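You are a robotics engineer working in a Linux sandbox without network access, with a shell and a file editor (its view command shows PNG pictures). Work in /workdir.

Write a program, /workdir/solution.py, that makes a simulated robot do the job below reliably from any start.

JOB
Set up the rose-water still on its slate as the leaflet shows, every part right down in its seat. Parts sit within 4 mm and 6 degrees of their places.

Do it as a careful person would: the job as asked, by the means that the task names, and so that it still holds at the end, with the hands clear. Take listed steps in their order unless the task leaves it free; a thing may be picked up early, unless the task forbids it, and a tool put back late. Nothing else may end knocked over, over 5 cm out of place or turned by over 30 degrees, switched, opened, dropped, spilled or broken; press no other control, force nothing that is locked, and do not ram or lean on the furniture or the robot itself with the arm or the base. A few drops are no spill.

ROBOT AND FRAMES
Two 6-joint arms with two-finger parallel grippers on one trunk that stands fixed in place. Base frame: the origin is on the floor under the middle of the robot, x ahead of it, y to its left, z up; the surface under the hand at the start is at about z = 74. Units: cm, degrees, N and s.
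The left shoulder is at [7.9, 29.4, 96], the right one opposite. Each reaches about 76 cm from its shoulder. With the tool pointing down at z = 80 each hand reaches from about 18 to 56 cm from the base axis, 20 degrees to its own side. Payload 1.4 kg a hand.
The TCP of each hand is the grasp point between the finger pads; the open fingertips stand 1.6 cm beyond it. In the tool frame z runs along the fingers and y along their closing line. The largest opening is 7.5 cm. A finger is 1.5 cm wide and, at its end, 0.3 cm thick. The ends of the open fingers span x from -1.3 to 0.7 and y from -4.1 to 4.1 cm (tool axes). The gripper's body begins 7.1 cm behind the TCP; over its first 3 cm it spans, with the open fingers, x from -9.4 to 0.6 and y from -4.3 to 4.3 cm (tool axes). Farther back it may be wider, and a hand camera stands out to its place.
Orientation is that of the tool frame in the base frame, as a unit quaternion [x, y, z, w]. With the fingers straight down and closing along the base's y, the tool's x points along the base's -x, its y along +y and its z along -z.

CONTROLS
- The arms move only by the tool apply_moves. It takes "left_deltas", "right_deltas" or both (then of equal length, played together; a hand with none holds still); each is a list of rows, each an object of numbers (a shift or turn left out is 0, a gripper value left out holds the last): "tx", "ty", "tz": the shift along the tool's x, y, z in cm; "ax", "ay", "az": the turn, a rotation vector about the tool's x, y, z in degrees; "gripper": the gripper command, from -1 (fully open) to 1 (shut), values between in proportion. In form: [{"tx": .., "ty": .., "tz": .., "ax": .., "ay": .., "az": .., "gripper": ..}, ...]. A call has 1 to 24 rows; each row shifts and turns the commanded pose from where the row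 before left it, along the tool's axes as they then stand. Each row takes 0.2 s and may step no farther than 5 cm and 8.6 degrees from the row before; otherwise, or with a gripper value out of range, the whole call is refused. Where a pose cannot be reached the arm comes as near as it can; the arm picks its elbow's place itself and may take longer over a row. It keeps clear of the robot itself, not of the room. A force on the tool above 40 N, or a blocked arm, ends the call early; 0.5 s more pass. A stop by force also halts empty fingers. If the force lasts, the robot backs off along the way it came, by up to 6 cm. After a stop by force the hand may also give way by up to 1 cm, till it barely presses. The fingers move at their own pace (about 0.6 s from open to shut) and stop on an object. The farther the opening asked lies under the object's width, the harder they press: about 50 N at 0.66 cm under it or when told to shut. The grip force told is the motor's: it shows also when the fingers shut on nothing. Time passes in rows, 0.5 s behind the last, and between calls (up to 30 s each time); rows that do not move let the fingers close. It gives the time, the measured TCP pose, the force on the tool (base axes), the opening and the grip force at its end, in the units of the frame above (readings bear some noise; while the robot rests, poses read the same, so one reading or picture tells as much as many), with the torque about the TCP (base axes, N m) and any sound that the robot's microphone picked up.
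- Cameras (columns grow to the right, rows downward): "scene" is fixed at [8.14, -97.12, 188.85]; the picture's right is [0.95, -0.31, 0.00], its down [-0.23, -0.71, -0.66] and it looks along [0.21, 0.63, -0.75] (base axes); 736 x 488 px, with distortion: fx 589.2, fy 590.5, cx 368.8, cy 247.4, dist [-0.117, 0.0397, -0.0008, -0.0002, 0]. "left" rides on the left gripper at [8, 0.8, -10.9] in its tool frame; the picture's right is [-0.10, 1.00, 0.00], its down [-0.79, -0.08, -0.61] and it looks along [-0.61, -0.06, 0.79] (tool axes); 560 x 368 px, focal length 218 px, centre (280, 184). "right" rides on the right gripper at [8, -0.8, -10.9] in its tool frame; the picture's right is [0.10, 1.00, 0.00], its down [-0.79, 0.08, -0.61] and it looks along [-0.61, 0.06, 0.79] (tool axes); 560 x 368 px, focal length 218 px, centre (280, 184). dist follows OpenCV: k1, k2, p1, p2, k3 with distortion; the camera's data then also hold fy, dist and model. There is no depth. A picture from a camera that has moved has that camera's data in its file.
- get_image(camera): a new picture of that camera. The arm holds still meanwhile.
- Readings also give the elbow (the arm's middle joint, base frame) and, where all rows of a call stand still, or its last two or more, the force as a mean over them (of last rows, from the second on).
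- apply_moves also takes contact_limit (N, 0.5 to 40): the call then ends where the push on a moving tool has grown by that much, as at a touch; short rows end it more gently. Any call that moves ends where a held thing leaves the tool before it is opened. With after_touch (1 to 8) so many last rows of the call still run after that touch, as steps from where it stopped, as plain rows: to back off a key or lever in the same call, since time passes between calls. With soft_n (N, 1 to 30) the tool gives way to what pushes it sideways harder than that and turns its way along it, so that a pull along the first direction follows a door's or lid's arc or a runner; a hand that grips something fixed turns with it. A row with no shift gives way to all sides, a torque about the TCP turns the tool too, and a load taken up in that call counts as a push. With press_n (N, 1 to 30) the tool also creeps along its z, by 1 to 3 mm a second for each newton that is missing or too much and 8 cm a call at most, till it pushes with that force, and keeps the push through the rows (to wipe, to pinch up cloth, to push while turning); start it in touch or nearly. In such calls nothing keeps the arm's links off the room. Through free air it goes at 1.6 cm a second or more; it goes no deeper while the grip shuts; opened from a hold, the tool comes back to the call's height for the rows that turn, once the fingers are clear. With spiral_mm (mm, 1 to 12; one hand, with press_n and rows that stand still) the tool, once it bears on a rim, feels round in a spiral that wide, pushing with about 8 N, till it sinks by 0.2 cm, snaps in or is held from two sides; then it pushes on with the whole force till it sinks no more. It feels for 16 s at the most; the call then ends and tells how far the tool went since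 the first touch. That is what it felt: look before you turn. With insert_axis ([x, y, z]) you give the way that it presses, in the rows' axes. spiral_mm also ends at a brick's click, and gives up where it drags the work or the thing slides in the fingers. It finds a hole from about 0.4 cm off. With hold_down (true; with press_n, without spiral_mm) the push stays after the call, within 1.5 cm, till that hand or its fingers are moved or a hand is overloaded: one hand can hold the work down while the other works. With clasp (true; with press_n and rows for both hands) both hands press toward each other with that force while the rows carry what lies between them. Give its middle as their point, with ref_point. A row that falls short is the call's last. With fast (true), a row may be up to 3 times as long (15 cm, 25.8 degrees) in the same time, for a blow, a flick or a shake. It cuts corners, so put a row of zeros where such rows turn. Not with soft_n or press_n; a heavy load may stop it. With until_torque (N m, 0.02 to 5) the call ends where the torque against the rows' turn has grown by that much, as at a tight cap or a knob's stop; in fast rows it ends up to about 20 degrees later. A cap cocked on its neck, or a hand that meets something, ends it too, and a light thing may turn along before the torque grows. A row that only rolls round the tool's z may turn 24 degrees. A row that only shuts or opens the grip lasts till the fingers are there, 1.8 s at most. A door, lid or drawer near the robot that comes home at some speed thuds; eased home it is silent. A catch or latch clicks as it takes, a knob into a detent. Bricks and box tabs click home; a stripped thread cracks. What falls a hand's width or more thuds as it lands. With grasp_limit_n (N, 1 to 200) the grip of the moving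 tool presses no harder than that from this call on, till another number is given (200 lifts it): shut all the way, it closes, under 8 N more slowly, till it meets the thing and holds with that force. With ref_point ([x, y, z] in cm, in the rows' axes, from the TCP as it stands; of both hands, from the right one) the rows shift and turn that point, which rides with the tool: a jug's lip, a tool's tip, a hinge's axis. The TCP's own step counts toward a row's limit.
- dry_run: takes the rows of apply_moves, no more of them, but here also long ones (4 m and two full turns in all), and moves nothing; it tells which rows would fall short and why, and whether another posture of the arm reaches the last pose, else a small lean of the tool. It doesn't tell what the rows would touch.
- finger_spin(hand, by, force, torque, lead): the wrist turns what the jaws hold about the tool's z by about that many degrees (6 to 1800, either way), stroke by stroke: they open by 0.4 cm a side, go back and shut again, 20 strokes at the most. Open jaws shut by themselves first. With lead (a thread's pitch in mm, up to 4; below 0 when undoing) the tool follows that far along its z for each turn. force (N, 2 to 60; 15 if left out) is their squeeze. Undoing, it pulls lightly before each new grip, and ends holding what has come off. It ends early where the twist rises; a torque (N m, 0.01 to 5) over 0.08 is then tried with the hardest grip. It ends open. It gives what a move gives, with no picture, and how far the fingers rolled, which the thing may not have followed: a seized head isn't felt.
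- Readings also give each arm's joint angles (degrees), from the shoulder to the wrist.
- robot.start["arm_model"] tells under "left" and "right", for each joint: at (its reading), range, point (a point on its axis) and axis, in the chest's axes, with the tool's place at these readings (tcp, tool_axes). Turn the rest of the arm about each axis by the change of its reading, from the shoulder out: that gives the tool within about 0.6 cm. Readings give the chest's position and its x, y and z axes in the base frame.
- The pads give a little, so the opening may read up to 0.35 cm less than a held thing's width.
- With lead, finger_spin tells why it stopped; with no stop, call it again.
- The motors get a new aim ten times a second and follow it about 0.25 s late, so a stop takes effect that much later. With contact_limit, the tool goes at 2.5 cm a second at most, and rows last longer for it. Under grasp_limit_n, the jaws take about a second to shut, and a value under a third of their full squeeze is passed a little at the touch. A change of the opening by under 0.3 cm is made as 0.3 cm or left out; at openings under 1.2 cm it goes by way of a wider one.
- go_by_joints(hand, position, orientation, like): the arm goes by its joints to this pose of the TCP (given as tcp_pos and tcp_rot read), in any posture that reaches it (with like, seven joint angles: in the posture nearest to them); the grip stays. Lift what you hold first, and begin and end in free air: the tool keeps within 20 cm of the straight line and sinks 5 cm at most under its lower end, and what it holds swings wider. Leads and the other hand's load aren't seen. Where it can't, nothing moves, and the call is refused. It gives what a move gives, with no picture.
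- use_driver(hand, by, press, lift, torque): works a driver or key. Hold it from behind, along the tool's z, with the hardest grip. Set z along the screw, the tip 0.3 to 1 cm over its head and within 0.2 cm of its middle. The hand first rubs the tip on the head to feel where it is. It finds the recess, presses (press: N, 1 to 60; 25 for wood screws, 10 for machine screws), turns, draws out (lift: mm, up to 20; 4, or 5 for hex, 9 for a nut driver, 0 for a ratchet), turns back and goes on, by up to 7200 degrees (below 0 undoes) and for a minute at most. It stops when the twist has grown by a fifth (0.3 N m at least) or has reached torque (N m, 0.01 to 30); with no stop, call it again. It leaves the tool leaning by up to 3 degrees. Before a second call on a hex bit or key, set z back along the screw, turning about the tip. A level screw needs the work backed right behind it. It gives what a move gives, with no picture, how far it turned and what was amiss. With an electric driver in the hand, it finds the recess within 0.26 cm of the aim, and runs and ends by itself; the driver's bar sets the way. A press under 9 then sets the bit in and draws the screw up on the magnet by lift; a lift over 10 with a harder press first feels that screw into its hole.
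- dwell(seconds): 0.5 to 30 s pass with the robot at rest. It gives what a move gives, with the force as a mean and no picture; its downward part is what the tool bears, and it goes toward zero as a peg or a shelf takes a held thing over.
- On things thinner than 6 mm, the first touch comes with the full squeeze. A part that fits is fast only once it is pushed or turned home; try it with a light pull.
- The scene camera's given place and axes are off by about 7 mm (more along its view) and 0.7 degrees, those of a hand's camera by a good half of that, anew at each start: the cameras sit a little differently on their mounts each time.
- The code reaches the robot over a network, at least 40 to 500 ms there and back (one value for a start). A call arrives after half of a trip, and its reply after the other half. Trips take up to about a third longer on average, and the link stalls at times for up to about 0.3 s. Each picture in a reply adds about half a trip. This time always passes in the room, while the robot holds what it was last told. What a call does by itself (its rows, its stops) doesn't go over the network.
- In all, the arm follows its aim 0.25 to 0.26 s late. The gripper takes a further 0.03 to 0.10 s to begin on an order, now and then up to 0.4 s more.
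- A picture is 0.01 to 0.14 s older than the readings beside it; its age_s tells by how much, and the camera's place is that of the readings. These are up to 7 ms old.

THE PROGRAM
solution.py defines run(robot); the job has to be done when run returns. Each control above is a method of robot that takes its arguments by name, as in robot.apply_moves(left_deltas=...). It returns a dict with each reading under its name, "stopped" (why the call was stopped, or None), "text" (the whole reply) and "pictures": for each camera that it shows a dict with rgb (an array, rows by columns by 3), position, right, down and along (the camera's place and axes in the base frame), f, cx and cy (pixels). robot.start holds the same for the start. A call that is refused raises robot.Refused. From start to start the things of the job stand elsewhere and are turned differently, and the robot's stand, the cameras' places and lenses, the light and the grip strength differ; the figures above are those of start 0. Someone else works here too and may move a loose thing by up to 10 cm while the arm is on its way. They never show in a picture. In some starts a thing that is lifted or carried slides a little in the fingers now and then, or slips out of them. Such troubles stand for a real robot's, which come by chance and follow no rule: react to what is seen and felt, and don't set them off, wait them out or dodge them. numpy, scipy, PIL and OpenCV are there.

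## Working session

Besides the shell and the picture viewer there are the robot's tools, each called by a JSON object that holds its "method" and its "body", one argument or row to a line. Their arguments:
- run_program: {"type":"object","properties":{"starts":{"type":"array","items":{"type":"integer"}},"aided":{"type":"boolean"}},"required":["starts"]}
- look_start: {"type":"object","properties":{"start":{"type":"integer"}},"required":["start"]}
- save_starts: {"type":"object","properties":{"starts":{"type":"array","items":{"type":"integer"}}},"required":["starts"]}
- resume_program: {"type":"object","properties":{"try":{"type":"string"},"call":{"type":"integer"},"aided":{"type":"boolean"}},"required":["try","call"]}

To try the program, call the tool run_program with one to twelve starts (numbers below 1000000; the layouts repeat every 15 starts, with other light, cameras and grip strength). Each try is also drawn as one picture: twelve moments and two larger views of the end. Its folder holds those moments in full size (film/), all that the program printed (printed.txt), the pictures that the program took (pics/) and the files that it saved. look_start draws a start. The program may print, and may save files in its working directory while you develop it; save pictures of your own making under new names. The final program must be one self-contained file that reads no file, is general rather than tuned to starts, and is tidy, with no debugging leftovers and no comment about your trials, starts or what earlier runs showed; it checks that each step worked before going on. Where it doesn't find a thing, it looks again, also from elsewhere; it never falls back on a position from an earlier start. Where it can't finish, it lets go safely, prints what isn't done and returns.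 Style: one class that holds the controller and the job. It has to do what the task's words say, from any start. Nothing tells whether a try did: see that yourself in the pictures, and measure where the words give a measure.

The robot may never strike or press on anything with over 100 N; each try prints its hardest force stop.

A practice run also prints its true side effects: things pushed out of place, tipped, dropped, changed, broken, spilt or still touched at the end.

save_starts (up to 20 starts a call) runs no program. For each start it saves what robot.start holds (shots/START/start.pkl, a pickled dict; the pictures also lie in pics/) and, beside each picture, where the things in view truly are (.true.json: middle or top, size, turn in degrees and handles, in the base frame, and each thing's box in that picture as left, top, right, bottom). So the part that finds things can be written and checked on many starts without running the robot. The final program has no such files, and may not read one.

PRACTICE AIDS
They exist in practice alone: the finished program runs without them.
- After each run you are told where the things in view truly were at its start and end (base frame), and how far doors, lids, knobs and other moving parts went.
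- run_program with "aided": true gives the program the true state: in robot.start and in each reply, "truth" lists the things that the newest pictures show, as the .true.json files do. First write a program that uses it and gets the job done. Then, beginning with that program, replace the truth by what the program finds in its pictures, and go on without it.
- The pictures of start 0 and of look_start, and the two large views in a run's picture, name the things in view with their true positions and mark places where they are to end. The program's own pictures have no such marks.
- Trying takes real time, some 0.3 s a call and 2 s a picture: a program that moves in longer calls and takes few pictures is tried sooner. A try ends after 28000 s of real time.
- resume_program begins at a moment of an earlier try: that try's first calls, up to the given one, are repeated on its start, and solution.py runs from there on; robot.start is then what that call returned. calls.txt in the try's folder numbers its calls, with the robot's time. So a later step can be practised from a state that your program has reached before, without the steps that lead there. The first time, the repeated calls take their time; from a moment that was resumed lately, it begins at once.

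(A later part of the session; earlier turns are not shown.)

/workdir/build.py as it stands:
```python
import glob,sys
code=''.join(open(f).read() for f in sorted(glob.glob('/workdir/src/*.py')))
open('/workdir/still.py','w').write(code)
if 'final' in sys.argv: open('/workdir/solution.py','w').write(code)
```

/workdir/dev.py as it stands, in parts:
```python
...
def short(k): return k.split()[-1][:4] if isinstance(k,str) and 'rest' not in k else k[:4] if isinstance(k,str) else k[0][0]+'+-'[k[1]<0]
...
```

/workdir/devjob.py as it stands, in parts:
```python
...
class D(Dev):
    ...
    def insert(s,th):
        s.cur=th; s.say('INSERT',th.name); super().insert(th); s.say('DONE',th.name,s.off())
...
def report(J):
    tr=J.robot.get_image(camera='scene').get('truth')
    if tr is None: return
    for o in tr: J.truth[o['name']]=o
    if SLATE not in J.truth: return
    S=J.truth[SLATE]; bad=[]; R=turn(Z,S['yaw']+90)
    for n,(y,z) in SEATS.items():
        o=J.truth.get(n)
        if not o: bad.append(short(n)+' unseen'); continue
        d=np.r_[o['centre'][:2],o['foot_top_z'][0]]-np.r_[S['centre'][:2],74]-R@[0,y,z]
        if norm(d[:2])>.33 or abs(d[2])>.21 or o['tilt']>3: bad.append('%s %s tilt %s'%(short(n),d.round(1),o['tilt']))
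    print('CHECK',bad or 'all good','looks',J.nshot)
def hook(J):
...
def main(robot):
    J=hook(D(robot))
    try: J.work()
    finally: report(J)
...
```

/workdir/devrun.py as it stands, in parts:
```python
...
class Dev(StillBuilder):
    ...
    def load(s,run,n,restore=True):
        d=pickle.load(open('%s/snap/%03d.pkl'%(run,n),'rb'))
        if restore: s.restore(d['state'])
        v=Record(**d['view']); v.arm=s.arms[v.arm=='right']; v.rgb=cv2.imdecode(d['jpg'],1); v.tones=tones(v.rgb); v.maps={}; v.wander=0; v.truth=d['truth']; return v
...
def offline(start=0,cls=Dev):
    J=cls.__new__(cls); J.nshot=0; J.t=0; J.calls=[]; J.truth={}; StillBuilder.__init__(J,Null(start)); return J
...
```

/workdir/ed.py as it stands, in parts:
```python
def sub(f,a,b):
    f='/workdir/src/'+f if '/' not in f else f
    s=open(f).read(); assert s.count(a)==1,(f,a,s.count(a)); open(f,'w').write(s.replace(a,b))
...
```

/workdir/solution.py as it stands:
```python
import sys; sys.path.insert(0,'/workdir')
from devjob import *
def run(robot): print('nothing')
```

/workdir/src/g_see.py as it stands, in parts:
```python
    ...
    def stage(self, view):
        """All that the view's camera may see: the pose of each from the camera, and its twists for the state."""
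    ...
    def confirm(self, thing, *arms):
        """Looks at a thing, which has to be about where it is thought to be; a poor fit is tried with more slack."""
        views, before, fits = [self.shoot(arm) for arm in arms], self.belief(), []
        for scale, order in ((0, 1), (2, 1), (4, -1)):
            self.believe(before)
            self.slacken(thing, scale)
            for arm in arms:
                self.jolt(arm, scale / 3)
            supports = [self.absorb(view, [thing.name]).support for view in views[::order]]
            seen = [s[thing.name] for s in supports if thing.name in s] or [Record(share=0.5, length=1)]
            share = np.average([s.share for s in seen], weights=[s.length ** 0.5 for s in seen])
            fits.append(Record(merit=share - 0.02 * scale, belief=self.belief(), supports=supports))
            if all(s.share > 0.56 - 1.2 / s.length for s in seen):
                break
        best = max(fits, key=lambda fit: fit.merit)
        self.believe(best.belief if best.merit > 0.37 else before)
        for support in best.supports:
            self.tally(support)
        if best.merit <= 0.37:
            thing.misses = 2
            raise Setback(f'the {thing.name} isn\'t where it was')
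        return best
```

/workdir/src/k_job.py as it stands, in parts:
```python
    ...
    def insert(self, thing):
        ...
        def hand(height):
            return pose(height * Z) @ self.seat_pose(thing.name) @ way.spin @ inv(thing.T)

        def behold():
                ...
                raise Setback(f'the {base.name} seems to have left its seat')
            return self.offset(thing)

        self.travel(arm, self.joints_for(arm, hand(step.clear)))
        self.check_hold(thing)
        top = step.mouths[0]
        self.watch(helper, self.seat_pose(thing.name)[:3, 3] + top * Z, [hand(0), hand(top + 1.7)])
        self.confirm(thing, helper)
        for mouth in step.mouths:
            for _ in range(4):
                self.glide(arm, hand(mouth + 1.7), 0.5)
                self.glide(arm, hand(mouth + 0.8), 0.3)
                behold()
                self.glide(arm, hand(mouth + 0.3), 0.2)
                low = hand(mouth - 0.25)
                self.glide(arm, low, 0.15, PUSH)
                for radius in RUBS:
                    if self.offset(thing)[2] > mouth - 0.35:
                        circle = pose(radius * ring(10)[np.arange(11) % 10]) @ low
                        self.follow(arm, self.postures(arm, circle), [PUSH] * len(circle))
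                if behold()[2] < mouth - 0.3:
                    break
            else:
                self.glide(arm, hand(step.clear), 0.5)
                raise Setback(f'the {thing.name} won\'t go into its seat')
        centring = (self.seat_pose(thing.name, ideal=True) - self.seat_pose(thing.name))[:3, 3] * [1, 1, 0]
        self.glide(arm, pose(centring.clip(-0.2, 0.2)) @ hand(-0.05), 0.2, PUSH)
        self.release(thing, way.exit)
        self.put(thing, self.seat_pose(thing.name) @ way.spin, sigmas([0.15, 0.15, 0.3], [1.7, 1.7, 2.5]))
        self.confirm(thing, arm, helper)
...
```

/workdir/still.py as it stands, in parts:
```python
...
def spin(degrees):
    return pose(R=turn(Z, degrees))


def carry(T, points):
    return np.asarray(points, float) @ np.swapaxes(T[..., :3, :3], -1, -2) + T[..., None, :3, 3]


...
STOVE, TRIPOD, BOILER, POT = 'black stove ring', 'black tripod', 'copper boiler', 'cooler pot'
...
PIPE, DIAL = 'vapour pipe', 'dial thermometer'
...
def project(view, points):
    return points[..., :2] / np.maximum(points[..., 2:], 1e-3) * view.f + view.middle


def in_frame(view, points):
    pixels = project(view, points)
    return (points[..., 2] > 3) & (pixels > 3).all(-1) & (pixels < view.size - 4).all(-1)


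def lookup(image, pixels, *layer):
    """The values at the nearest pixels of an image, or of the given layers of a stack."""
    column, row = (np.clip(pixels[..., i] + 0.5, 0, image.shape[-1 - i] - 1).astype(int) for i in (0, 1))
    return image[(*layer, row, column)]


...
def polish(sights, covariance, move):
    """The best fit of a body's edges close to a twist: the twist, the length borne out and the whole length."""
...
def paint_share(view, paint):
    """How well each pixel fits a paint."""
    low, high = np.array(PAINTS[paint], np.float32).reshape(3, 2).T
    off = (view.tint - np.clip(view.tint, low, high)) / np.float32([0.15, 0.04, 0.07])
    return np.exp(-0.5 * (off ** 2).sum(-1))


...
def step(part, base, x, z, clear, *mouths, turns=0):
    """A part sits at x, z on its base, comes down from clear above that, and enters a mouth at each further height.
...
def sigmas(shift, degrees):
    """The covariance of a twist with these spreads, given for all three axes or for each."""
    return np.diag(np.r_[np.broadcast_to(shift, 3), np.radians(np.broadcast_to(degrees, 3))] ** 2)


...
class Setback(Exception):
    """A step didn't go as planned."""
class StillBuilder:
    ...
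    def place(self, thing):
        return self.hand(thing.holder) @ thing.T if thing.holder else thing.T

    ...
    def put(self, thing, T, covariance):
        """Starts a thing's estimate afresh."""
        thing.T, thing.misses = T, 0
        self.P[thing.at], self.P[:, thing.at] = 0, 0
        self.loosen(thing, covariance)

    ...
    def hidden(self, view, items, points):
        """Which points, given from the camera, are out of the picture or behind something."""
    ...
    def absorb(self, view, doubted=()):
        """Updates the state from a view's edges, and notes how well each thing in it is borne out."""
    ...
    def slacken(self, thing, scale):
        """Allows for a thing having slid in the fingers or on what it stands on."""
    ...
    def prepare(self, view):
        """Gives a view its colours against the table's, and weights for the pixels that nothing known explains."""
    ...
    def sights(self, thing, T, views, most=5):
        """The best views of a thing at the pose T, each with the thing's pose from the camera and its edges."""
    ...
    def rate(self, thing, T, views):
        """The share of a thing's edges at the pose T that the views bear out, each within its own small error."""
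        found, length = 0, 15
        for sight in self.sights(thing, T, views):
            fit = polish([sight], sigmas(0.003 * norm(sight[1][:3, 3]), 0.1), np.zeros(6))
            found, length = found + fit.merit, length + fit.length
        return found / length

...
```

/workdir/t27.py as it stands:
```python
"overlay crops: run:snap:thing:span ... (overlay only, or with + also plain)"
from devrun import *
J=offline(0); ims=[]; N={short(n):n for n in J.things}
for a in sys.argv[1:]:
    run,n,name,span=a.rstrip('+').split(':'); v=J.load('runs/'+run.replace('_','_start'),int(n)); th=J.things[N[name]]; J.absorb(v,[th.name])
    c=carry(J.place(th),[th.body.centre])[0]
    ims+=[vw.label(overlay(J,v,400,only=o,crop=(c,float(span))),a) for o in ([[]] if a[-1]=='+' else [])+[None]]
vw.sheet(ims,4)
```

```bash
cd /workdir && cat src/d_image.py; cat dev.py | head -60
```

```text
# ------------------------------------------------------------------------------------------------- pictures

def project(view, points):
    return points[..., :2] / np.maximum(points[..., 2:], 1e-3) * view.f + view.middle


def in_frame(view, points):
    pixels = project(view, points)
    return (points[..., 2] > 3) & (pixels > 3).all(-1) & (pixels < view.size - 4).all(-1)


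def lookup(image, pixels, *layer):
    """The values at the nearest pixels of an image, or of the given layers of a stack."""
    column, row = (np.clip(pixels[..., i] + 0.5, 0, image.shape[-1 - i] - 1).astype(int) for i in (0, 1))
    return image[(*layer, row, column)]


def sample(image, pixels):
    flat = pixels.reshape(-1, 2).astype(np.float32)
    padded = np.resize(flat, (len(flat) // 4096 + 1, 4096, 2))
    values = cv2.remap(image, padded, None, cv2.INTER_CUBIC, borderMode=cv2.BORDER_REPLICATE)
    return values.reshape(-1, 3)[:len(flat)].reshape(pixels.shape[:-1] + (3,))


def tones(rgb):
    """Brightness and two colour differences, scaled so that their edges compare."""
    r, g, b = np.moveaxis(cv2.GaussianBlur(rgb.astype(np.float32), (0, 0), 0.5), 2, 0)
    return np.dstack([0.3 * r + 0.55 * g + 0.15 * b, 1.2 * (r - g), 0.9 * (g - b)])


def edge_normals(view, T, edges):
    """Where a body's edge points fall in the picture, and the normals there; T is its pose from the camera."""
    pixels = project(view, carry(T, edges[:, :3]))
    return pixels, unit(project(view, carry(T, edges[:, :3] + 0.01 * edges[:, 3:])) - pixels)[:, ::-1] * [1, -1]


def edge_peaks(image, pixels, normals, reach=4):
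    """For each pixel the offsets along its normal at which the picture has an edge, and their weights."""
    t = np.arange(-reach - 1, reach + 1.1, 0.5)
    tangents = normals[:, ::-1] * [1, -1]
    lines = pixels[:, None] + t[:, None] * normals[:, None]
    left, mid, right = (sample(image, lines + s * tangents[:, None]) for s in (-0.8, 0, 0.8))
    profile = (left + mid + right) / 3
    slope = norm(profile[:, 2:] - profile[:, :-2], axis=2)
    across = 1.6 * norm(right - left, axis=2)[:, 2:-2]
    before, here, after = slope[:, :-2], slope[:, 1:-1], slope[:, 2:]
    floor = 2.5 + 0.04 * np.maximum(profile[:, 2:-2, 0], 0)
    peak = (here > before) & (here >= after) & (here > 0.4 * maximum_filter1d(here, 11, axis=1))
    weight = peak * here ** 2 / (here ** 2 + floor ** 2 + across ** 2) * np.sqrt(here / (here + 4 * floor))
    offset = t[2:-2] + 0.25 * np.clip((after - before) / np.maximum(2 * here - before - after, 1e-6), -1, 1)
    best = np.argsort(-weight, axis=1)[:, :4]
    return np.take_along_axis(offset, best, 1), np.take_along_axis(weight, best, 1)


def edge_maps(view, blur):
    """How clearly each pixel lies on an edge of each of eight directions."""
    if not view.maps:
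        gx, gy = cv2.Sobel(view.tones, -1, 1, 0) / 8, cv2.Sobel(view.tones, -1, 0, 1) / 8
        xx, xy, yy = (gx * gx).sum(2), (gx * gy).sum(2), (gy * gy).sum(2)
        floor = (3 + 0.05 * view.tones[..., 0]) ** 2
        along = [xx * np.cos(a) ** 2 + xy * np.sin(2 * a) + yy * np.sin(a) ** 2 for a in np.arange(8) * np.pi / 8]
        view.maps[0] = np.array([a / (a + floor + 6 * (xx + yy - a)) for a in along], np.float16)
    if blur not in view.maps:
        side = 2 * int(4 * blur + 3) + 1
        view.maps[blur] = np.array([cv2.GaussianBlur(m, (0, 0), blur) - cv2.blur(m, (side, side))
                                    for m in view.maps[0].astype(np.float32)], np.float16)
    return view.maps[blur]


def crowding(pixels):
    """Weights that make each stretch of edge count alike, however many points fall on it."""
    return 1 / cKDTree(pixels).query_ball_point(pixels, 2.5, return_length=True)


def pixel_slopes(view, T, points, normals):
    """How far each edge point moves along its normal for each twist of its body."""
    seen = carry(T, points)
    pull = np.c_[normals, -(normals * seen[:, :2]).sum(1) / seen[:, 2]] * view.f / seen[:, 2:] @ T[:3, :3]
    return np.c_[pull, np.cross(points, pull)]


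def trace(view, T, edges):
    """The picture's edges near those of a body at the pose T from the camera."""
    pixels, normals = edge_normals(view, T, edges)
    offsets, weights = edge_peaks(view.tones, pixels, normals)
    return Record(points=edges[:, :3], pixels=pixels, normals=normals, offsets=offsets, weights=weights,
                  share=crowding(pixels))


def edge_errors(view, T, near, blur):
    """For the traced points of a body at T: how far the picture bears each out, its error and its slopes."""
    shift = ((project(view, carry(T, near.points)) - near.pixels) * near.normals).sum(1)
    weights = near.weights * np.exp(-0.5 * ((near.offsets - shift[:, None]) / blur) ** 2)
    total = weights.sum(1)
    error = (weights * near.offsets).sum(1) / np.maximum(total, 1e-9) - shift
    return near.share * total / (total + 0.15), error, pixel_slopes(view, T, near.points, near.normals)


def scan_edges(sights, covariance, rng, tries):
    """The twist, within a covariance, that roughly lays a body's edges best on those of some pictures."""
    probes = []
    for view, T, edges in sights:
        pixels, normals = edge_normals(view, T, edges)
        weights = crowding(pixels)
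        some = rng.random(len(edges)) < weights * 420 / len(sights) / weights.sum()
        heading = np.round(np.arctan2(normals[some, 1], normals[some, 0]) * 8 / np.pi).astype(int) % 8
        probes.append((view, T, edges[some, :3], heading))
    root = np.linalg.cholesky(covariance)
    best, draws = np.zeros((1, 6)), rng.normal(size=(tries, 6))
    for blur in (3.5, 3.5, 2, 2, 2, 1, 1, 1):
        draws = np.vstack([best, draws])
        moves = twist(draws @ root.T)
        score = np.hstack([lookup(edge_maps(view, blur), project(view, carry(T @ moves, points)), heading)
                           for view, T, points, heading in probes]).mean(1, dtype=np.float32)
        best = draws[np.argsort(0.002 / blur * (draws ** 2).sum(1) - score)[:30]]
        scatter = np.linalg.cholesky(np.cov(best.T) + 1e-4 * np.eye(6))
        draws = best[rng.integers(len(best), size=tries // 3)] + 0.6 * rng.normal(size=(tries // 3, 6)) @ scatter.T
    return root @ best[:4].mean(0)


def polish(sights, covariance, move):
    """The best fit of a body's edges close to a twist: the twist, the length borne out and the whole length."""
    traces = [trace(view, T @ twist(move), edges) for view, T, edges in sights]
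    for blur in (1.5, 1.5, 1.2, 1, 0.8, 0.7):
        weight, error, J = map(np.concatenate, zip(*[edge_errors(view, T @ twist(move), near, blur)
                                                     for (view, T, _), near in zip(sights, traces)]))
        move = np.linalg.solve(inv(covariance) + J.T * weight @ J, J.T * weight @ (error + J @ move))
    return Record(move=move, merit=weight.sum() - move @ np.linalg.solve(covariance, move),
                  length=sum(near.share.sum() for near in traces))


def match_edges(sights, covariance, rng, tries=2500, scans=4):
    """The likeliest twist of a body for some pictures: the best fit close by, or a clearly better one farther off.

    Each sight is a view, the body's pose from its camera, and the edge points that show there.
    """
    covariance = covariance + 1e-9 * np.eye(6)
    best = polish(sights, covariance, np.zeros(6))
    for _ in range(scans):
        found = polish(sights, covariance, scan_edges(sights, covariance, rng, tries))
        best = max(best, found, key=lambda fit: fit.merit)
        if best.merit > 0.56 * best.length:
            break
    return best.move


# Each paint's range of brightness, redness and blueness, as logarithms against the table's colour.
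PAINTS = {'slate': (-1.3, -.55, -.18, 0, .15, .42), 'brass': (-1.3, .1, 0, .36, -1.3, -.25),
          'black': (-2.6, -1, -.12, .12, -.2, .35), 'copper': (-2, -.2, .3, 1.4, -.9, .05),
          'wood': (-1.3, -.4, .1, .27, -.3, .02), 'steel': (-1.1, .25, -.15, -.02, .12, .4),
          'glass': (-.55, -.05, -.22, -.07, .17, .35), 'white': (-.1, .4, -.15, -.05, .22, .42),
          'table': (-.45, .3, -.14, .05, -.1, .1)}
CELL, FIELD_CORNER, FIELD_SIZE = 0.5, np.array([22.0, -80]), (148, 320)
CELLS = np.c_[FIELD_CORNER + CELL * grid(*map(np.arange, FIELD_SIZE)), np.full(np.prod(FIELD_SIZE), TABLE)]


def tint(rgb, table):
    r, g, b = np.moveaxis(np.log((cv2.GaussianBlur(rgb.astype(np.float32), (0, 0), 0.6) + 8) / (table + 8)), 2, 0)
    return np.dstack([g, r - g, b - g]).astype(np.float32)


def paint_share(view, paint):
    """How well each pixel fits a paint."""
    low, high = np.array(PAINTS[paint], np.float32).reshape(3, 2).T
    off = (view.tint - np.clip(view.tint, low, high)) / np.float32([0.15, 0.04, 0.07])
    return np.exp(-0.5 * (off ** 2).sum(-1))


def cell_pixels(view, level):
    """The homography from a level of cells to a view's pixels."""
    camera = np.array([[view.f, 0, view.middle[0]], [0, view.f, view.middle[1]], Z]) @ inv(view.T)[:3]
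    return camera @ [[0, CELL, FIELD_CORNER[0]], [CELL, 0, FIELD_CORNER[1]], [0, 0, TABLE + level * CELL], Z]


def paint_volume(views, paints, levels):
    """For cells over the table, by level, how far the views agree that something with these paints is there."""
    total = np.zeros((levels, *FIELD_SIZE, 2), np.float32)
    for view in views:
        share = np.max([paint_share(view, paint) for paint in paints], axis=0)
        trust = view.open * (1 - share * view.explained) + (1 - view.open) * share * (1 - view.explained)
        layer = np.dstack([trust * (share - 0.3), trust]).astype(np.float32)
        seen = carry(inv(view.T), CELLS)
        weight = ((seen[:, 2] > 3) * 45 / np.maximum(norm(seen, axis=1), 30)).reshape(*FIELD_SIZE, 1).astype(np.float32)
        for k in range(levels):
            total[k] += weight * cv2.warpPerspective(layer, cell_pixels(view, k), FIELD_SIZE[::-1],
                                                     flags=cv2.INTER_LINEAR | cv2.WARP_INVERSE_MAP)
    return total[..., 0] / (total[..., 1] + 0.4)


def table_top(views, axes):
    """How far each cell lies inside the rim of the table that the views show, a rectangle along the given axes."""
    bare = cv2.erode(np.uint8(paint_volume(views, ['table'], 1)[0] > 0.2), np.ones((3, 3)))
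    labels, cells = cv2.connectedComponents(bare)[1].ravel(), (CELLS @ axes)[:, :2]
    top = cells[labels == np.bincount(labels)[1:].argmax() + 1]
    return np.minimum(cells - top.min(0), top.max(0) - cells).min(1).clip(0)


def paint_fit(volume, body, T):
    """For each cell, how well the body at the pose T over that cell fills a volume and leaves its surround free."""
    skin = body.skin[carry(T, body.skin[:, :3])[:, 2] < (len(volume) - 1) * CELL]
    skin = skin[(np.arange(60) * 0.618 % 1 * len(skin)).astype(int)]
    inside, halo, foot = (carry(T, skin[:, :3] + out * skin[:, 3:]) for out in (-0.1, 1.2, 2.5))
    halo = np.vstack([halo, foot * [1, 1, 0]])
    halo = halo[(body.distance(carry(inv(T), halo)) > 0.9) & (halo[:, 2] > -0.5)]
    fit, padded = 0, np.pad(volume, ((0, 0), (50, 50), (50, 50)))
    for points, weight in ((inside, 1), (halo, -0.75)):
        for i, j, k in np.round(points / CELL).astype(int) + [50, 50, 0]:
            level = padded[np.clip(k, 0, len(volume) - 1)]
            fit = fit + level[i:i + FIELD_SIZE[0], j:j + FIELD_SIZE[1]] * np.float32(weight / len(points))
    return fit


def tumble_fit(volume, body, seeds, rng):
    """Poses through some seed points, turned any way, at which a body fills a volume well, and how well."""
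    skin = body.skin[(np.arange(50) * 0.618 % 1 * len(body.skin)).astype(int)]
    inside, halo = skin[:, :3] - 0.1 * skin[:, 3:], skin[:, :3] + 1.2 * skin[:, 3:]
    points = np.vstack([inside, halo[body.distance(halo) > 0.9]])

    def merit(T):
        cells = np.round((carry(T, points) - CELLS[0]) / CELL).astype(int)
        i, j, k = np.moveaxis(np.clip(cells, 0, [FIELD_SIZE[0] - 1, FIELD_SIZE[1] - 1, len(volume) - 1]), -1, 0)
        values = volume[k, i, j]
        return values[:, :50].mean(1) - 0.75 * values[:, 50:].mean(1) - (cells[:, :50, 2] < 0).mean(1)

    R = Rotation.from_quat(rng.normal(size=(20000, 4))).as_matrix()
    T = pose(rng.choice(seeds, len(R)), R) @ pose(-rng.choice(inside, len(R)))
    T = T[np.argsort(-merit(T))[:400]]
    for size in np.linspace(1, 0.15, 50):
        trial = T @ twist(size * rng.normal(size=(len(T), 6)) * np.repeat([0.5, 0.5 / body.radius], 3), body.centre)
        T = np.where((merit(trial) > merit(T))[:, None, None], trial, T)
    return T, merit(T)


"dev helpers: replay, truth, overlays"
from still import *
import pickle,json,vw,time,sys,glob
np.set_printoptions(precision=2,suppress=True,linewidth=200)
def truth_pose(o,body=None):
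    return pose([*o['centre'][:2],o['foot_top_z'][0]],turn(Z,o['yaw']))
def truths(s):
    T={}
    for c in ('scene','left','right'):
        for o in json.load(open(f'/workdir/shots/{s%15}/pics/000_{c}.true.json'))['things']: T[o['name']]=o
    return T
def overlay(J,view,scale=2,only=None,crop=None,gamma=.8):
    im=((view.rgb[...,::-1]/255.)**gamma*255).astype(np.uint8); o=np.zeros(2)
    shown=J.show_edges(view,J.stage(view))
    if crop is not None:
        c,span=crop; c=carry(inv(view.T),[c])[0]; u=project(view,c); h=span*view.f/c[2]/2; scale=scale/(2*h); o=u-h
        im=cv2.warpAffine(im,np.array([[scale,0,-o[0]*scale],[0,scale,-o[1]*scale]]),(int(round(2*h*scale)),)*2,flags=cv2.INTER_CUBIC)
    else:
        im=cv2.warpAffine(im,np.array([[scale,0,0],[0,scale,0]],float),(int(560*scale),int(368*scale)),flags=cv2.INTER_CUBIC)
    for it in shown:
        if only is not None and it.key not in only: continue
        for u in (project(view,carry(it.T,it.edges[:,:3]))-o)*scale:
            if abs(u).max()<4000: cv2.circle(im,(int(u[0]*16),int(u[1]*16)),13,(255,255,0),-1,cv2.LINE_AA,4)
    return np.ascontiguousarray(im[::-1,::-1])
def short(k): return k.split()[-1][:4] if isinstance(k,str) and 'rest' not in k else k[:4] if isinstance(k,str) else k[0][0]+'+-'[k[1]<0]
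def sup(view): return ' '.join('%s %.2f/%d'%(short(k),s.share,s.length) for k,s in view.support.items())
```

```bash
cd /workdir && python3 build.py && cat > t62.py <<'E'
"boiler spin ratings at first close looks"
from devrun import *
import re
J=offline(0)
for run in sorted(sum([glob.glob('runs/%s*'%a) for a in sys.argv[1:]],[])):
    try: L=[l for l in open(run+'/log.txt') if l.startswith(('PICK',' look','DONE'))]
    except: continue
    for i,l in enumerate(L):
        for k in ([i+1] if l.startswith('PICK copper boiler') else [i-1] if l.startswith('DONE copper boiler') else []):
            n=int(L[k].split()[1].rstrip('*')); two=len(L[k].split()[2])
            V=[J.load(run,m,m==n-two+1) for m in range(n-two+1,n+1)]; th=J.things[BOILER]; J.slacken(th,1)
            for v in V: J.absorb(v,[BOILER]); J.prepare(v)
            t=time.time(); r=np.array([J.rate(th,J.place(th)@spin(a),V) for a in range(0,180,10)])
            print(run[5:],n,'%.1fs'%(time.time()-t),'now %.2f'%r[0],'best other %.2f at %d'%(r[3:-2].max(),30+10*r[3:-2].argmax()),'min %.2f'%r.min(),r[[-2,-1,1,2]],flush=True)
E
python3 t62.py 03 028 029
```

```text
033_start39 87 0.2s now 0.54 best other 0.45 at 60 min 0.37 [0.41 0.42 0.43 0.43]
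033_start39 98 0.4s now 0.57 best other 0.54 at 40 min 0.45 [0.47 0.47 0.49 0.5 ]
033_start40 95 0.2s now 0.49 best other 0.45 at 70 min 0.35 [0.38 0.37 0.37 0.38]
033_start40 106 0.4s now 0.53 best other 0.51 at 80 min 0.47 [0.48 0.47 0.49 0.49]
033_start41 89 0.2s now 0.49 best other 0.45 at 90 min 0.37 [0.41 0.39 0.38 0.39]
033_start41 100 0.4s now 0.58 best other 0.55 at 80 min 0.48 [0.51 0.51 0.48 0.5 ]
033_start42 87 0.2s now 0.48 best other 0.42 at 30 min 0.33 [0.36 0.36 0.41 0.41]
033_start42 98 0.4s now 0.54 best other 0.50 at 30 min 0.42 [0.45 0.45 0.48 0.49]
033_start43 192 0.2s now 0.50 best other 0.46 at 60 min 0.38 [0.4  0.38 0.39 0.41]
033_start43 203 0.4s now 0.54 best other 0.51 at 70 min 0.44 [0.46 0.47 0.47 0.45]
033_start44 97 0.2s now 0.53 best other 0.48 at 40 min 0.40 [0.42 0.43 0.46 0.46]
033_start44 108 0.4s now 0.58 best other 0.54 at 30 min 0.47 [0.51 0.53 0.53 0.53]
033_start45 110 0.2s now 0.53 best other 0.48 at 30 min 0.39 [0.43 0.45 0.49 0.49]
033_start45 121 0.4s now 0.54 best other 0.47 at 30 min 0.42 [0.45 0.47 0.49 0.47]
033_start46 98 0.2s now 0.47 best other 0.41 at 30 min 0.32 [0.34 0.34 0.39 0.4 ]
033_start46 109 0.4s now 0.50 best other 0.47 at 30 min 0.39 [0.44 0.47 0.47 0.45]
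036_start43 143 0.2s now 0.50 best other 0.44 at 50 min 0.36 [0.4  0.37 0.39 0.4 ]
036_start43 155 0.4s now 0.54 best other 0.46 at 50 min 0.43 [0.45 0.47 0.45 0.43]
036_start45 94 0.2s now 0.52 best other 0.48 at 30 min 0.39 [0.44 0.45 0.49 0.49]
036_start45 106 0.4s now 0.59 best other 0.57 at 30 min 0.47 [0.55 0.56 0.57 0.55]
036_start47 88 0.2s now 0.50 best other 0.44 at 50 min 0.34 [0.38 0.4  0.43 0.43]
036_start47 99 0.4s now 0.54 best other 0.52 at 30 min 0.44 [0.46 0.46 0.48 0.49]
036_start48 94 0.2s now 0.39 best other 0.46 at 110 min 0.33 [0.35 0.36 0.39 0.4 ]
036_start48 105 0.4s now 0.53 best other 0.53 at 30 min 0.47 [0.51 0.53 0.53 0.54]
036_start49 104 0.2s now 0.53 best other 0.48 at 30 min 0.36 [0.39 0.46 0.48 0.48]
036_start49 116 0.4s now 0.57 best other 0.51 at 30 min 0.44 [0.5  0.53 0.54 0.52]
036_start50 106 0.2s now 0.53 best other 0.48 at 80 min 0.40 [0.44 0.45 0.42 0.43]
036_start50 117 0.4s now 0.58 best other 0.51 at 80 min 0.46 [0.49 0.51 0.5  0.48]
036_start51 97 0.2s now 0.54 best other 0.46 at 30 min 0.36 [0.37 0.41 0.46 0.46]
036_start51 108 0.4s now 0.51 best other 0.47 at 30 min 0.41 [0.44 0.45 0.48 0.47]
036_start52 88 0.2s now 0.46 best other 0.38 at 50 min 0.31 [0.32 0.33 0.38 0.37]
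036_start52 99 0.4s now 0.54 best other 0.50 at 40 min 0.45 [0.49 0.5  0.48 0.48]
```

```bash
cd /workdir && python3 t27.py 036_48:94:boil:24+ 036_48:105:boil:24+ 036_47:88:boil:24+ 036_47:99:boil:24+
```

```text
(no output)
```

View /workdir/v/a.png

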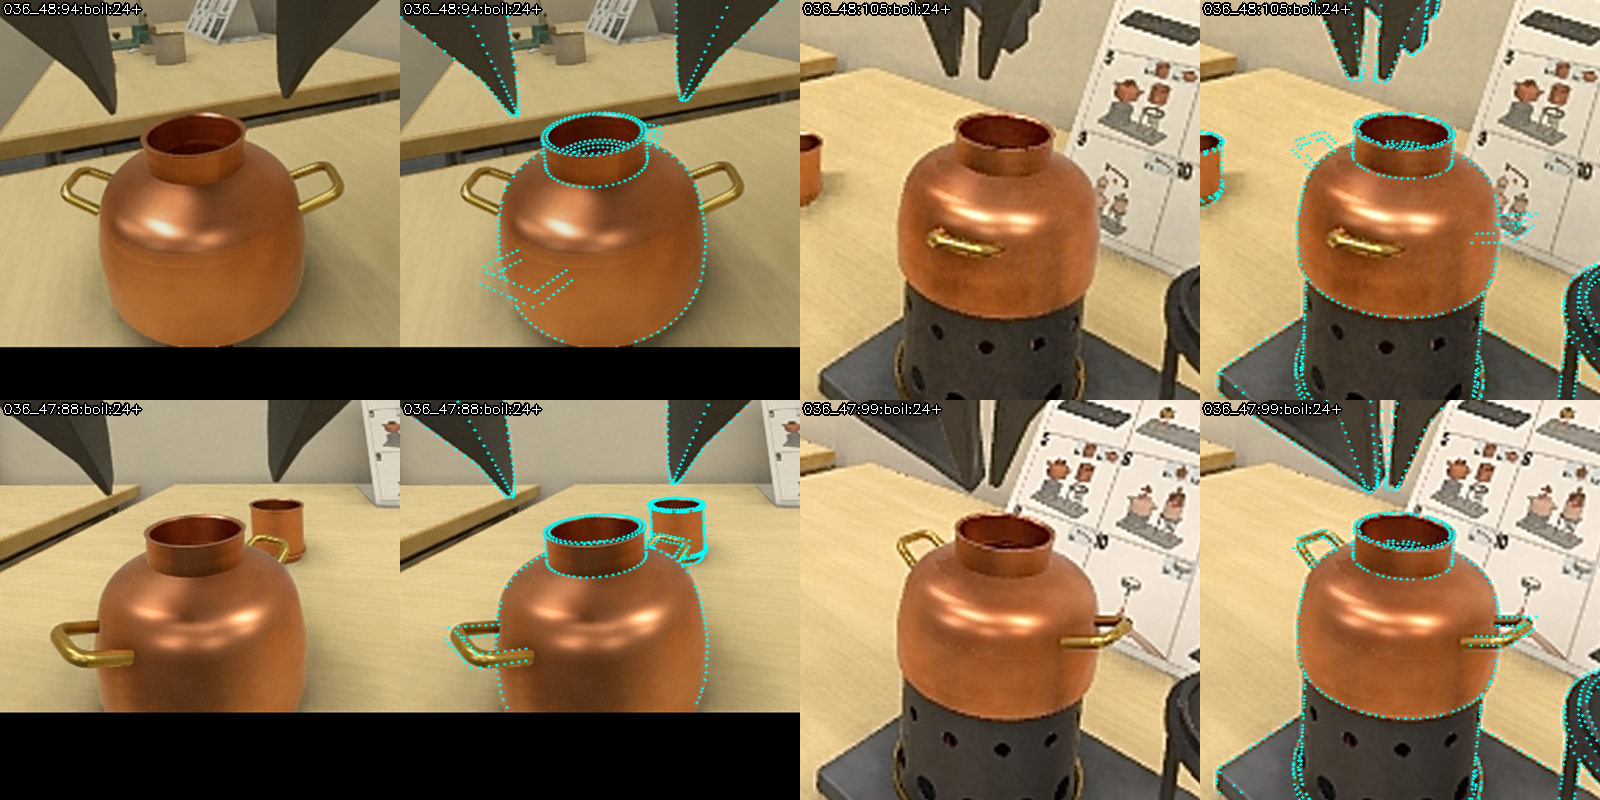

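```bash
cd /workdir && cat > t63.py <<'E'
"boiler handle ratings at first close looks"
from devrun import *
import re
J=offline(0); th=J.things[BOILER]
A=np.arange(-90,90,4)
def brass(V):
    pts=th.body.skin[th.body.paint=='brass']; pts=pts[np.hypot(*pts[:,:2].T)>6.3]; sc=np.zeros(len(A))
    for v in V:
        P=carry(inv(v.T)@J.place(th)@spin(A[:,None]) if 0 else inv(v.T)@J.place(th)@spin(A),pts[:,:3]-.1*pts[:,3:])
        items={k:i for k,i in v.items.items() if k!=BOILER}
        o=carry(inv(J.place(th))@v.T,[[0,0,0]])[0]
        hid=J.hidden(v,v.items,P.reshape(-1,3)+0).reshape(len(A),-1)
        s=lookup(paint_share(v,'brass'),project(v,P))
        sc+=((s-.3)*in_frame(v,P)).mean(1)
    return sc/len(V)
def edges(V):
    out=[]
    for a in A:
        S=[(v,T,e[np.hypot(*e[:,:2].T)>6.3]) for v,T,e in J.sights(th,J.place(th)@spin(a),V)]; S=[s for s in S if len(s[2])>3]
        if not S: out.append(0); continue
        f=polish(S,sigmas(.08,[.5,.5,1.5]),np.zeros(6)); out.append(f.merit/(f.length+15))
    return np.array(out)
for run in sorted(sum([glob.glob('runs/%s*'%a) for a in sys.argv[1:]],[])):
    try: L=[l for l in open(run+'/log.txt') if l.startswith(('PICK',' look','DONE'))]
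    except: continue
    for i,l in enumerate(L):
        for k in ([i+1] if l.startswith('PICK copper boiler') else [i-1] if l.startswith('DONE copper boiler') else []):
            n=int(L[k].split()[1].rstrip('*')); two=len(L[k].split()[2])
            V=[J.load(run,m,m==n-two+1) for m in range(n-two+1,n+1)]; J.slacken(th,1)
            for v in V: J.absorb(v,[BOILER]); J.prepare(v)
            o=[]
            for f in (brass,edges):
                t=time.time(); r=f(V); b=A[r.argmax()]; far=abs((A-b+90)%180-90)>17
                o.append('%.1fs best %.2f at %3d, rival %.2f |'%(time.time()-t,r.max(),b,r[far].max()))
            print(run[5:],n,*o,flush=True)
E
python3 t63.py 03
```

```text
033_start39 87 0.0s best 0.44 at   2, rival -0.02 | 0.4s best 0.45 at   2, rival 0.21 |
033_start39 98 0.0s best 0.34 at  -2, rival -0.08 | 0.8s best 0.45 at   2, rival 0.21 |
033_start40 95 0.0s best 0.38 at   2, rival -0.02 | 0.4s best 0.36 at   2, rival 0.14 |
033_start40 106 0.0s best 0.24 at  -2, rival -0.09 | 0.8s best 0.39 at   2, rival 0.17 |
033_start41 89 0.0s best 0.35 at   2, rival -0.10 | 0.4s best 0.31 at   2, rival 0.14 |
033_start41 100 0.0s best 0.23 at   2, rival -0.11 | 0.9s best 0.38 at  -2, rival 0.18 |
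033_start42 87 0.0s best 0.25 at   2, rival -0.09 | 0.4s best 0.41 at   2, rival 0.14 |
033_start42 98 0.1s best 0.33 at  -2, rival -0.08 | 0.9s best 0.42 at   2, rival 0.19 |
033_start43 192 0.0s best 0.38 at   2, rival -0.09 | 0.4s best 0.34 at   2, rival 0.17 |
033_start43 203 0.0s best 0.23 at  -2, rival -0.12 | 0.8s best 0.41 at   2, rival 0.23 |
033_start44 97 0.0s best 0.43 at   2, rival -0.01 | 0.4s best 0.43 at   2, rival 0.17 |
033_start44 108 0.0s best 0.17 at  -2, rival -0.00 | 0.9s best 0.43 at  -2, rival 0.23 |
033_start45 110 0.0s best 0.18 at   2, rival -0.13 | 0.4s best 0.40 at   2, rival 0.14 |
033_start45 121 0.1s best 0.14 at  -2, rival -0.15 | 0.9s best 0.37 at  -2, rival 0.21 |
033_start46 98 0.0s best 0.41 at   2, rival -0.06 | 0.4s best 0.41 at   2, rival 0.10 |
033_start46 109 0.0s best 0.15 at  -2, rival -0.04 | 0.9s best 0.39 at  -2, rival 0.21 |
036_start43 143 0.0s best 0.35 at   2, rival -0.07 | 0.4s best 0.38 at   2, rival 0.17 |
036_start43 155 0.1s best 0.29 at  -2, rival -0.13 | 0.9s best 0.40 at   2, rival 0.23 |
036_start45 94 0.0s best 0.18 at  -2, rival -0.13 | 0.4s best 0.41 at   2, rival 0.14 |
036_start45 106 0.1s best 0.12 at  -2, rival 0.02 | 0.9s best 0.48 at  -2, rival 0.27 |
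036_start47 88 0.0s best 0.41 at  -2, rival 0.03 | 0.4s best 0.39 at   2, rival 0.14 |
036_start47 99 0.1s best 0.33 at  -2, rival -0.08 | 0.9s best 0.45 at   2, rival 0.21 |
036_start48 94 0.0s best 0.39 at -70, rival -0.07 | 0.4s best 0.33 at -70, rival 0.17 |
036_start48 105 0.0s best 0.18 at -66, rival -0.08 | 0.8s best 0.37 at -70, rival 0.23 |
036_start49 104 0.0s best 0.13 at   2, rival 0.07 | 0.4s best 0.32 at   2, rival 0.11 |
036_start49 116 0.1s best 0.11 at   2, rival -0.01 | 1.0s best 0.43 at  -2, rival 0.29 |
036_start50 106 0.0s best 0.41 at   2, rival -0.09 | 0.4s best 0.37 at  -2, rival 0.19 |
036_start50 117 0.0s best 0.36 at   2, rival -0.10 | 0.9s best 0.39 at  -2, rival 0.21 |
036_start51 97 0.0s best 0.28 at   2, rival -0.16 | 0.4s best 0.39 at  -2, rival 0.17 |
036_start51 108 0.1s best 0.06 at  -2, rival -0.18 | 0.9s best 0.37 at  -2, rival 0.24 |
036_start52 88 0.0s best 0.31 at   2, rival -0.07 | 0.4s best 0.41 at   2, rival 0.13 |
036_start52 99 0.0s best 0.24 at  -2, rival -0.02 | 0.8s best 0.38 at  -2, rival 0.19 |
```

```bash
cd /workdir && grep -n -A48 'INSERT spirit burner' runs/036_start43/log.txt | head -70 | cut -c1-170
```

```text
14:INSERT spirit burner
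15- look 20 l 0.61/127 off [-0.29 -0.04  2.88] tilt 0.6 true c[54.5, 12.4, 80.3] foot 78.6 tilt 1
16- look 21 r 0.54/20 off [-0.22 -0.06  2.67] tilt 0.7 true c[54.5, 12.4, 80.2] foot 78.5 tilt 1
17-  glide err [ 0.24 -0.04  0.21] 0.5 off [ 0.26 -0.03  2.41] tilt 0.5
18-  glide err [-0.09  0.19 -0.36] 0.4 off [-0.11  0.18  0.93] tilt 0.4
19- look 23 lr 0.60/127 0.56/20 off [-0.23  0.07  1.03] tilt 0.2 true c[54.5, 12.4, 78.4] foot 76.8 tilt 0
20-  glide err [-0.   -0.06  0.17] 0.3 off [ 0.   -0.07  0.97] tilt 0.2
21-  glide err [ 0.02  0.13 -0.13] 0.3 off [0.03 0.12 0.12] tilt 0.3
22- look 25** lr 0.59/126 0.44/20 off [-0.09 -0.01  0.27] tilt 0.5 true c[54.6, 12.5, 77.7] foot 76.0 tilt 1
23-  glide err [-0.09  0.06 -0.29] 0.2 off [-0.09  0.05  1.91] tilt 0.2
24-  glide err [ 0.08 -0.05  0.01] 0.3 off [ 0.08 -0.07  1.31] tilt 0.3
25- look 27 lr 0.59/127 0.56/20 off [-0.03 -0.05  1.42] tilt 0.3 true c[54.7, 12.5, 78.8] foot 77.2 tilt 0
26-  glide err [ 0.4  -0.06  0.48] 1.0 off [ 0.45 -0.08  1.29] tilt 1.0
27-  glide err [-0.04 -0.13 -0.2 ] 0.3 off [-0.04 -0.13  0.05] tilt 0.1
28- look 29 lr 0.57/122 0.51/17 off [-0.07 -0.02  0.21] tilt 0.2 true c[54.7, 12.5, 77.6] foot 76.0 tilt 0
29-  glide err [ 0.02  0.11 -0.05] 0.2 off [0.01 0.1  2.15] tilt 0.2
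30-  glide err [-0.11  0.03 -0.05] 0.4 off [-0.12  0.03  1.25] tilt 0.4
31- look 31 lr 0.61/127 0.57/20 off [-0.22  0.06  1.32] tilt 0.2 true c[54.5, 12.6, 78.7] foot 77.1 tilt 0
32-  glide err [0.1  0.06 0.06] 0.2 off [0.1  0.06 0.86] tilt 0.1
33-  glide err [ 0.01 -0.03 -0.19] 0.2 off [ 0.01 -0.03  0.06] tilt 0.2
34- look 33 lr 0.59/126 0.50/17 off [-0.07 -0.01  0.22] tilt 0.1 true c[54.7, 12.5, 77.6] foot 76.0 tilt 0
35-  glide err [ 0.12  0.02 -0.05] 0.2 off [0.11 0.02 2.15] tilt 0.1
36-  glide err [ 0.03 -0.02 -0.03] 0.2 off [ 0.02 -0.02  1.26] tilt 0.2
37- look 35 lr 0.61/127 0.54/20 off [-0.11 -0.02  1.37] tilt 0.1 true c[54.6, 12.5, 78.8] foot 77.1 tilt 0
38-  glide err [0.07 0.1  0.11] 0.1 off [0.07 0.1  0.91] tilt 0.2
39-  glide err [-0.09 -0.03 -0.14] 0.2 off [-0.09 -0.05  0.11] tilt 0.2
40- look 37** lr 0.58/127 0.46/20 off [-0.13 -0.02  0.28] tilt 0.2 true c[54.6, 12.5, 77.7] foot 76.1 tilt 0
41-  glide err [0.08 0.14 0.  ] 0.2 off [0.09 0.14 3.  ] tilt 0.2
42-SETBACK the spirit burner won't go into its seat.
43-RECOVER width 5.28
44- look 38 l 0.61/126 off [-0.04  0.14  3.02] tilt 0.2 true c[54.6, 12.5, 80.4] foot 78.8 tilt 0
45:INSERT spirit burner
46- look 39 l 0.61/126 off [ 0.16 -0.1   3.08] tilt 0.5 true c[54.9, 12.4, 80.5] foot 78.9 tilt 1
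47- look 40 r 0.56/20 off [ 0.26 -0.13  3.  ] tilt 0.4 true c[54.9, 12.4, 80.5] foot 78.9 tilt 1
48-  glide err [ 0.13 -0.13  0.06] 0.5 off [ 0.15 -0.13  2.26] tilt 0.4
49-  glide err [ 0.1   0.07 -0.03] 0.3 off [0.12 0.07 1.27] tilt 0.3
50- look 42 lr 0.59/126 0.54/20 off [0.02 0.   1.4 ] tilt 0.5 true c[54.7, 12.5, 78.9] foot 77.2 tilt 1
51-  glide err [-0.1   0.04  0.05] 0.4 off [-0.12  0.05  0.85] tilt 0.4
52-  glide err [ 0.02  0.06 -0.13] 0.3 off [0.   0.06 0.12] tilt 0.3
53- look 44 lr 0.59/126 0.51/20 off [-0.11 -0.01  0.28] tilt 0.1 true c[54.6, 12.5, 77.7] foot 76.1 tilt 0
54-  glide err [ 0.02  0.13 -0.09] 0.4 off [0.02 0.14 2.11] tilt 0.1
55-  glide err [-0.12  0.02 -0.11] 0.6 off [-0.13  0.03  1.19] tilt 0.3
56- look 46 lr 0.60/126 0.56/20 off [-0.23  0.07  1.3 ] tilt 0.3 true c[54.5, 12.6, 78.7] foot 77.1 tilt 0
57-  glide err [-0.01  0.09 -0.03] 0.4 off [-0.03  0.08  0.77] tilt 0.4
58-  glide err [-0.05 -0.08 -0.14] 0.4 off [-0.06 -0.1   0.11] tilt 0.4
59- look 48** lr 0.59/127 0.42/20 off [-0.13 -0.06  0.29] tilt 0.4 true c[54.6, 12.5, 77.7] foot 76.1 tilt 0
60-  glide err [-0.04  0.08  0.02] 0.2 off [-0.05  0.07  2.22] tilt 0.2
61-  glide err [-0.04 -0.09  0.04] 0.3 off [-0.05 -0.1   1.34] tilt 0.3
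62- look 50 lr 0.59/127 0.56/20 off [-0.14 -0.05  1.45] tilt 0.2 true c[54.6, 12.5, 78.9] foot 77.3 tilt 0
63-  glide err [ 0.16 -0.13  0.2 ] 0.3 off [ 0.17 -0.14  1.  ] tilt 0.3
64-  glide err [-0.04 -0.05 -0.1 ] 0.3 off [-0.05 -0.07  0.15] tilt 0.3
65- look 52** lr 0.57/126 0.45/20 off [-0.14 -0.01  0.28] tilt 0.3 true c[54.6, 12.5, 77.7] foot 76.1 tilt 0
66-  glide err [ 0.11 -0.06  0.13] 0.2 off [ 0.11 -0.07  2.33] tilt 0.2
67-  glide err [ 0.03 -0.04  0.08] 0.2 off [ 0.03 -0.05  1.38] tilt 0.2
68- look 54 lr 0.59/125 0.58/20 off [-0.06 -0.02  1.48] tilt 0.3 true c[54.6, 12.5, 78.9] foot 77.3 tilt 0
69-  glide err [0.11 0.   0.08] 0.2 off [ 0.11 -0.01  0.88] tilt 0.2
70-  glide err [-0.04 -0.05 -0.13] 0.4 off [-0.05 -0.04  0.12] tilt 0.2
71- look 56** lr 0.57/125 0.48/20 off [-0.13  0.01  0.25] tilt 0.2 true c[54.6, 12.6, 77.7] foot 76.1 tilt 0
72-  glide err [-0.03 -0.01 -0.11] 0.3 off [-0.05 -0.01  2.89] tilt 0.3
73-SETBACK the spirit burner won't go into its seat.
74-RECOVER width 5.28
75- look 57 l 0.61/126 off [-0.19  0.02  2.9 ] tilt 0.4 true c[54.5, 12.6, 80.3] foot 78.7 tilt 0
76-ASIDE spirit burner 0
77-SET_DOWN spirit burner [62. 54. 74.] [0. 0. 1.]
78- look 58 l 0.61/127  true c[63.1, 53.4, 79.9] foot 78.2 tilt 1
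79-  glide err [-0.33 -0.01 -0.46] 0.9 
80-  glide err [-0.05  0.04  0.04] 0.5 
81-  glide err [-0.24 -0.    0.05] 0.6 
82- look 59 l 0.63/105  true c[62.6, 53.4, 75.6] foot 74.0 tilt 0
83-PICK spirit burner left cost 2.3 pitch 44 insert t=216
```

```bash
cd /workdir && cp -r src old/src_ctx11a && cat > e1.py <<'E'
from ed import *
sub('src/k_job.py',"""        for mouth in step.mouths:
            for _ in range(4):
""","""        for mouth in step.mouths:
            depth = 0
            for _ in range(4):
""")
sub('src/k_job.py',"low = hand(mouth - 0.25)\n","low = hand(mouth - (0.45 if depth > 0.1 else 0.25))\n")
sub('src/k_job.py',"""                if behold()[2] < mouth - 0.3:
""","""                depth = mouth - behold()[2]
                if depth > 0.3:
""")
sub('src/g_see.py',"""            raise Setback(f'the {thing.name} isn\\'t where it was')
        return best
""","""            raise Setback(f'the {thing.name} isn\\'t where it was')
        if thing.name == BOILER:
            self.check_handles(thing, views)
        return best

    def check_handles(self, boiler, views):
        \"\"\"Only its handles show how the boiler is turned, so they are also tried by themselves, all the way round.\"\"\"
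        def rating(a):
            sights = [(view, T, edges[np.hypot(*edges[:, :2].T) > 6.3])
                      for view, T, edges in self.sights(boiler, self.place(boiler) @ spin(a), views)]
            sights = [sight for sight in sights if len(sight[2]) > 3]
            fit = sights and polish(sights, sigmas(0.08, [0.5, 0.5, 1.5]), np.zeros(6))
            return fit.merit / (fit.length + 15) if fit else 0

        for view in views:
            view.items = self.stage(view)
        if rating(0) < 0.3:
            best = max(range(-90, 90, 4), key=rating)
            if abs(best) > 8 and rating(best) > max(rating(0) + 0.1, 0.28):
                self.put(boiler, boiler.T @ spin(best), sigmas(0.2, 2))
                raise Setback(f'the {boiler.name} is turned otherwise than it seemed')
""")
sub('devjob.py',"""    print('CHECK',""","""    for n,p,a in ((BOILER,180,0),(PIPE,360,0)):
        if n in J.truth and abs((J.truth[n]['yaw']-S['yaw']-a+p/2)%p-p/2)>4: bad.append('%s yaw %s'%(short(n),J.truth[n]['yaw']))
    print('CHECK',""")
E
cat ed.py; python3 e1.py && python3 build.py && cat > t64.py <<'E'
"check_handles on all boiler confirms"
from devrun import *
J=offline(0); th=J.things[BOILER]
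for run in sorted(sum([glob.glob('runs/%s*'%a) for a in sys.argv[1:]],[])):
    L=[l for l in open(run+'/log.txt') if l.startswith(('PICK',' look','DONE'))]; on=False; out=[]
    for l in L:
        if l.startswith(('PICK','DONE')): on=l.startswith('PICK copper boiler'); continue
        if on:
            n=int(l.split()[1].rstrip('*')); two=len(l.split()[2])
            V=[J.load(run,m,m==n-two+1) for m in range(n-two+1,n+1)]; J.slacken(th,1)
            for v in V: J.absorb(v,[BOILER])
            t=time.time()
            try: J.check_handles(th,V); out.append('.' if time.time()-t<.25 else 'o')
            except Setback: out.append('X')
    print(run[5:],''.join(out),flush=True)
E
python3 t64.py 03 028
```

```text
def sub(f,a,b):
    f='/workdir/src/'+f if '/' not in f else f
    s=open(f).read(); assert s.count(a)==1,(f,a,s.count(a)); open(f,'w').write(s.replace(a,b))
def between(f,a,b,new):
    "replace from the start of a up to (not including) b"
    f='/workdir/src/'+f if '/' not in f else f
    s=open(f).read(); i=s.index(a); j=s.index(b,i+1) if b else len(s); open(f,'w').write(s[:i]+new+s[j:])Traceback (most recent call last):
  File "/workdir/e1.py", line 37, in <module>
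    sub('devjob.py',"""    print('CHECK',""","""    for n,p,a in ((BOILER,180,0),(PIPE,360,0)):
    ~~~^^^^^^^^^^^^^^^^^^^^^^^^^^^^^^^^^^^^^^^^^^^^^^^^^^^^^^^^^^^^^^^^^^^^^^^^^^^^^^^^^^^^^^^^
            if n in J.truth and abs((J.truth[n]['yaw']-S['yaw']-a+p/2)%p-p/2)>4: bad.append('%s yaw %s'%(short(n),J.truth[n]['yaw']))
            ^^^^^^^^^^^^^^^^^^^^^^^^^^^^^^^^^^^^^^^^^^^^^^^^^^^^^^^^^^^^^^^^^^^^^^^^^^^^^^^^^^^^^^^^^^^^^^^^^^^^^^^^^^^^^^^^^^^^^^^^^
        print('CHECK',""")
        ^^^^^^^^^^^^^^^^^^
  File "/workdir/ed.py", line 3, in sub
    s=open(f).read(); assert s.count(a)==1,(f,a,s.count(a)); open(f,'w').write(s.replace(a,b))
      ~~~~^^^
FileNotFoundError: [Errno 2] No such file or directory: '/workdir/src/devjob.py'
python3.13: can't open file '/workdir/t64.py': [Errno 2] No such file or directory
```

```bash
cd /workdir && cat > e1.py <<'E'
from ed import *
sub('./devjob.py',"""    print('CHECK',""","""    for n,p,a in ((BOILER,180,0),(PIPE,360,0)):
        if n in J.truth and abs((J.truth[n]['yaw']-S['yaw']-a+p/2)%p-p/2)>4: bad.append('%s yaw %s'%(short(n),J.truth[n]['yaw']))
    print('CHECK',""")
E
python3 e1.py; python3 build.py; cat > t64.py <<'E'
"check_handles on all boiler confirms"
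from devrun import *
J=offline(0); th=J.things[BOILER]
for run in sorted(sum([glob.glob('runs/%s*'%a) for a in sys.argv[1:]],[])):
    L=[l for l in open(run+'/log.txt') if l.startswith(('PICK',' look','DONE'))]; on=False; out=[]
    for l in L:
        if l.startswith(('PICK','DONE')): on=l.startswith('PICK copper boiler'); continue
        if on:
            n=int(l.split()[1].rstrip('*')); two=len(l.split()[2])
            V=[J.load(run,m,m==n-two+1) for m in range(n-two+1,n+1)]; J.slacken(th,1)
            for v in V: J.absorb(v,[BOILER])
            t=time.time()
            try: J.check_handles(th,V); out.append('.' if time.time()-t<.25 else 'o')
            except Setback: out.append('X')
    print(run[5:],''.join(out),flush=True)
E
python3 t64.py 03 028
```

```text
028_start38 
030_start38 
031_start38 
032_start53 
032_start68 
032_start83 
032_start98 
033_start39 .........
033_start40 .........
033_start41 .ooo.....
033_start42 ....o....
033_start43 .....o...
033_start44 .....o...
033_start45 .....o...
033_start46 .....o...
034_start45 
035_start45 
036_start43 ......o...
036_start45 ..........
036_start47 .........
036_start48 XoXXXXXXX
036_start49 .....o....
036_start50 .....o...
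036_start51 .........
036_start52 .........Traceback (most recent call last):
  File "/workdir/t64.py", line 5, in <module>
    L=[l for l in open(run+'/log.txt') if l.startswith(('PICK',' look','DONE'))]; on=False; out=[]
                  ~~~~^^^^^^^^^^^^^^^^
FileNotFoundError: [Errno 2] No such file or directory: 'runs/037_start0/log.txt'
```

```bash
cd /workdir && cat > solution.py <<'E'
import sys; sys.path.insert(0,'/workdir')
from devjob import *
def run(robot): main(robot)
E
```

```text
(no output)
```

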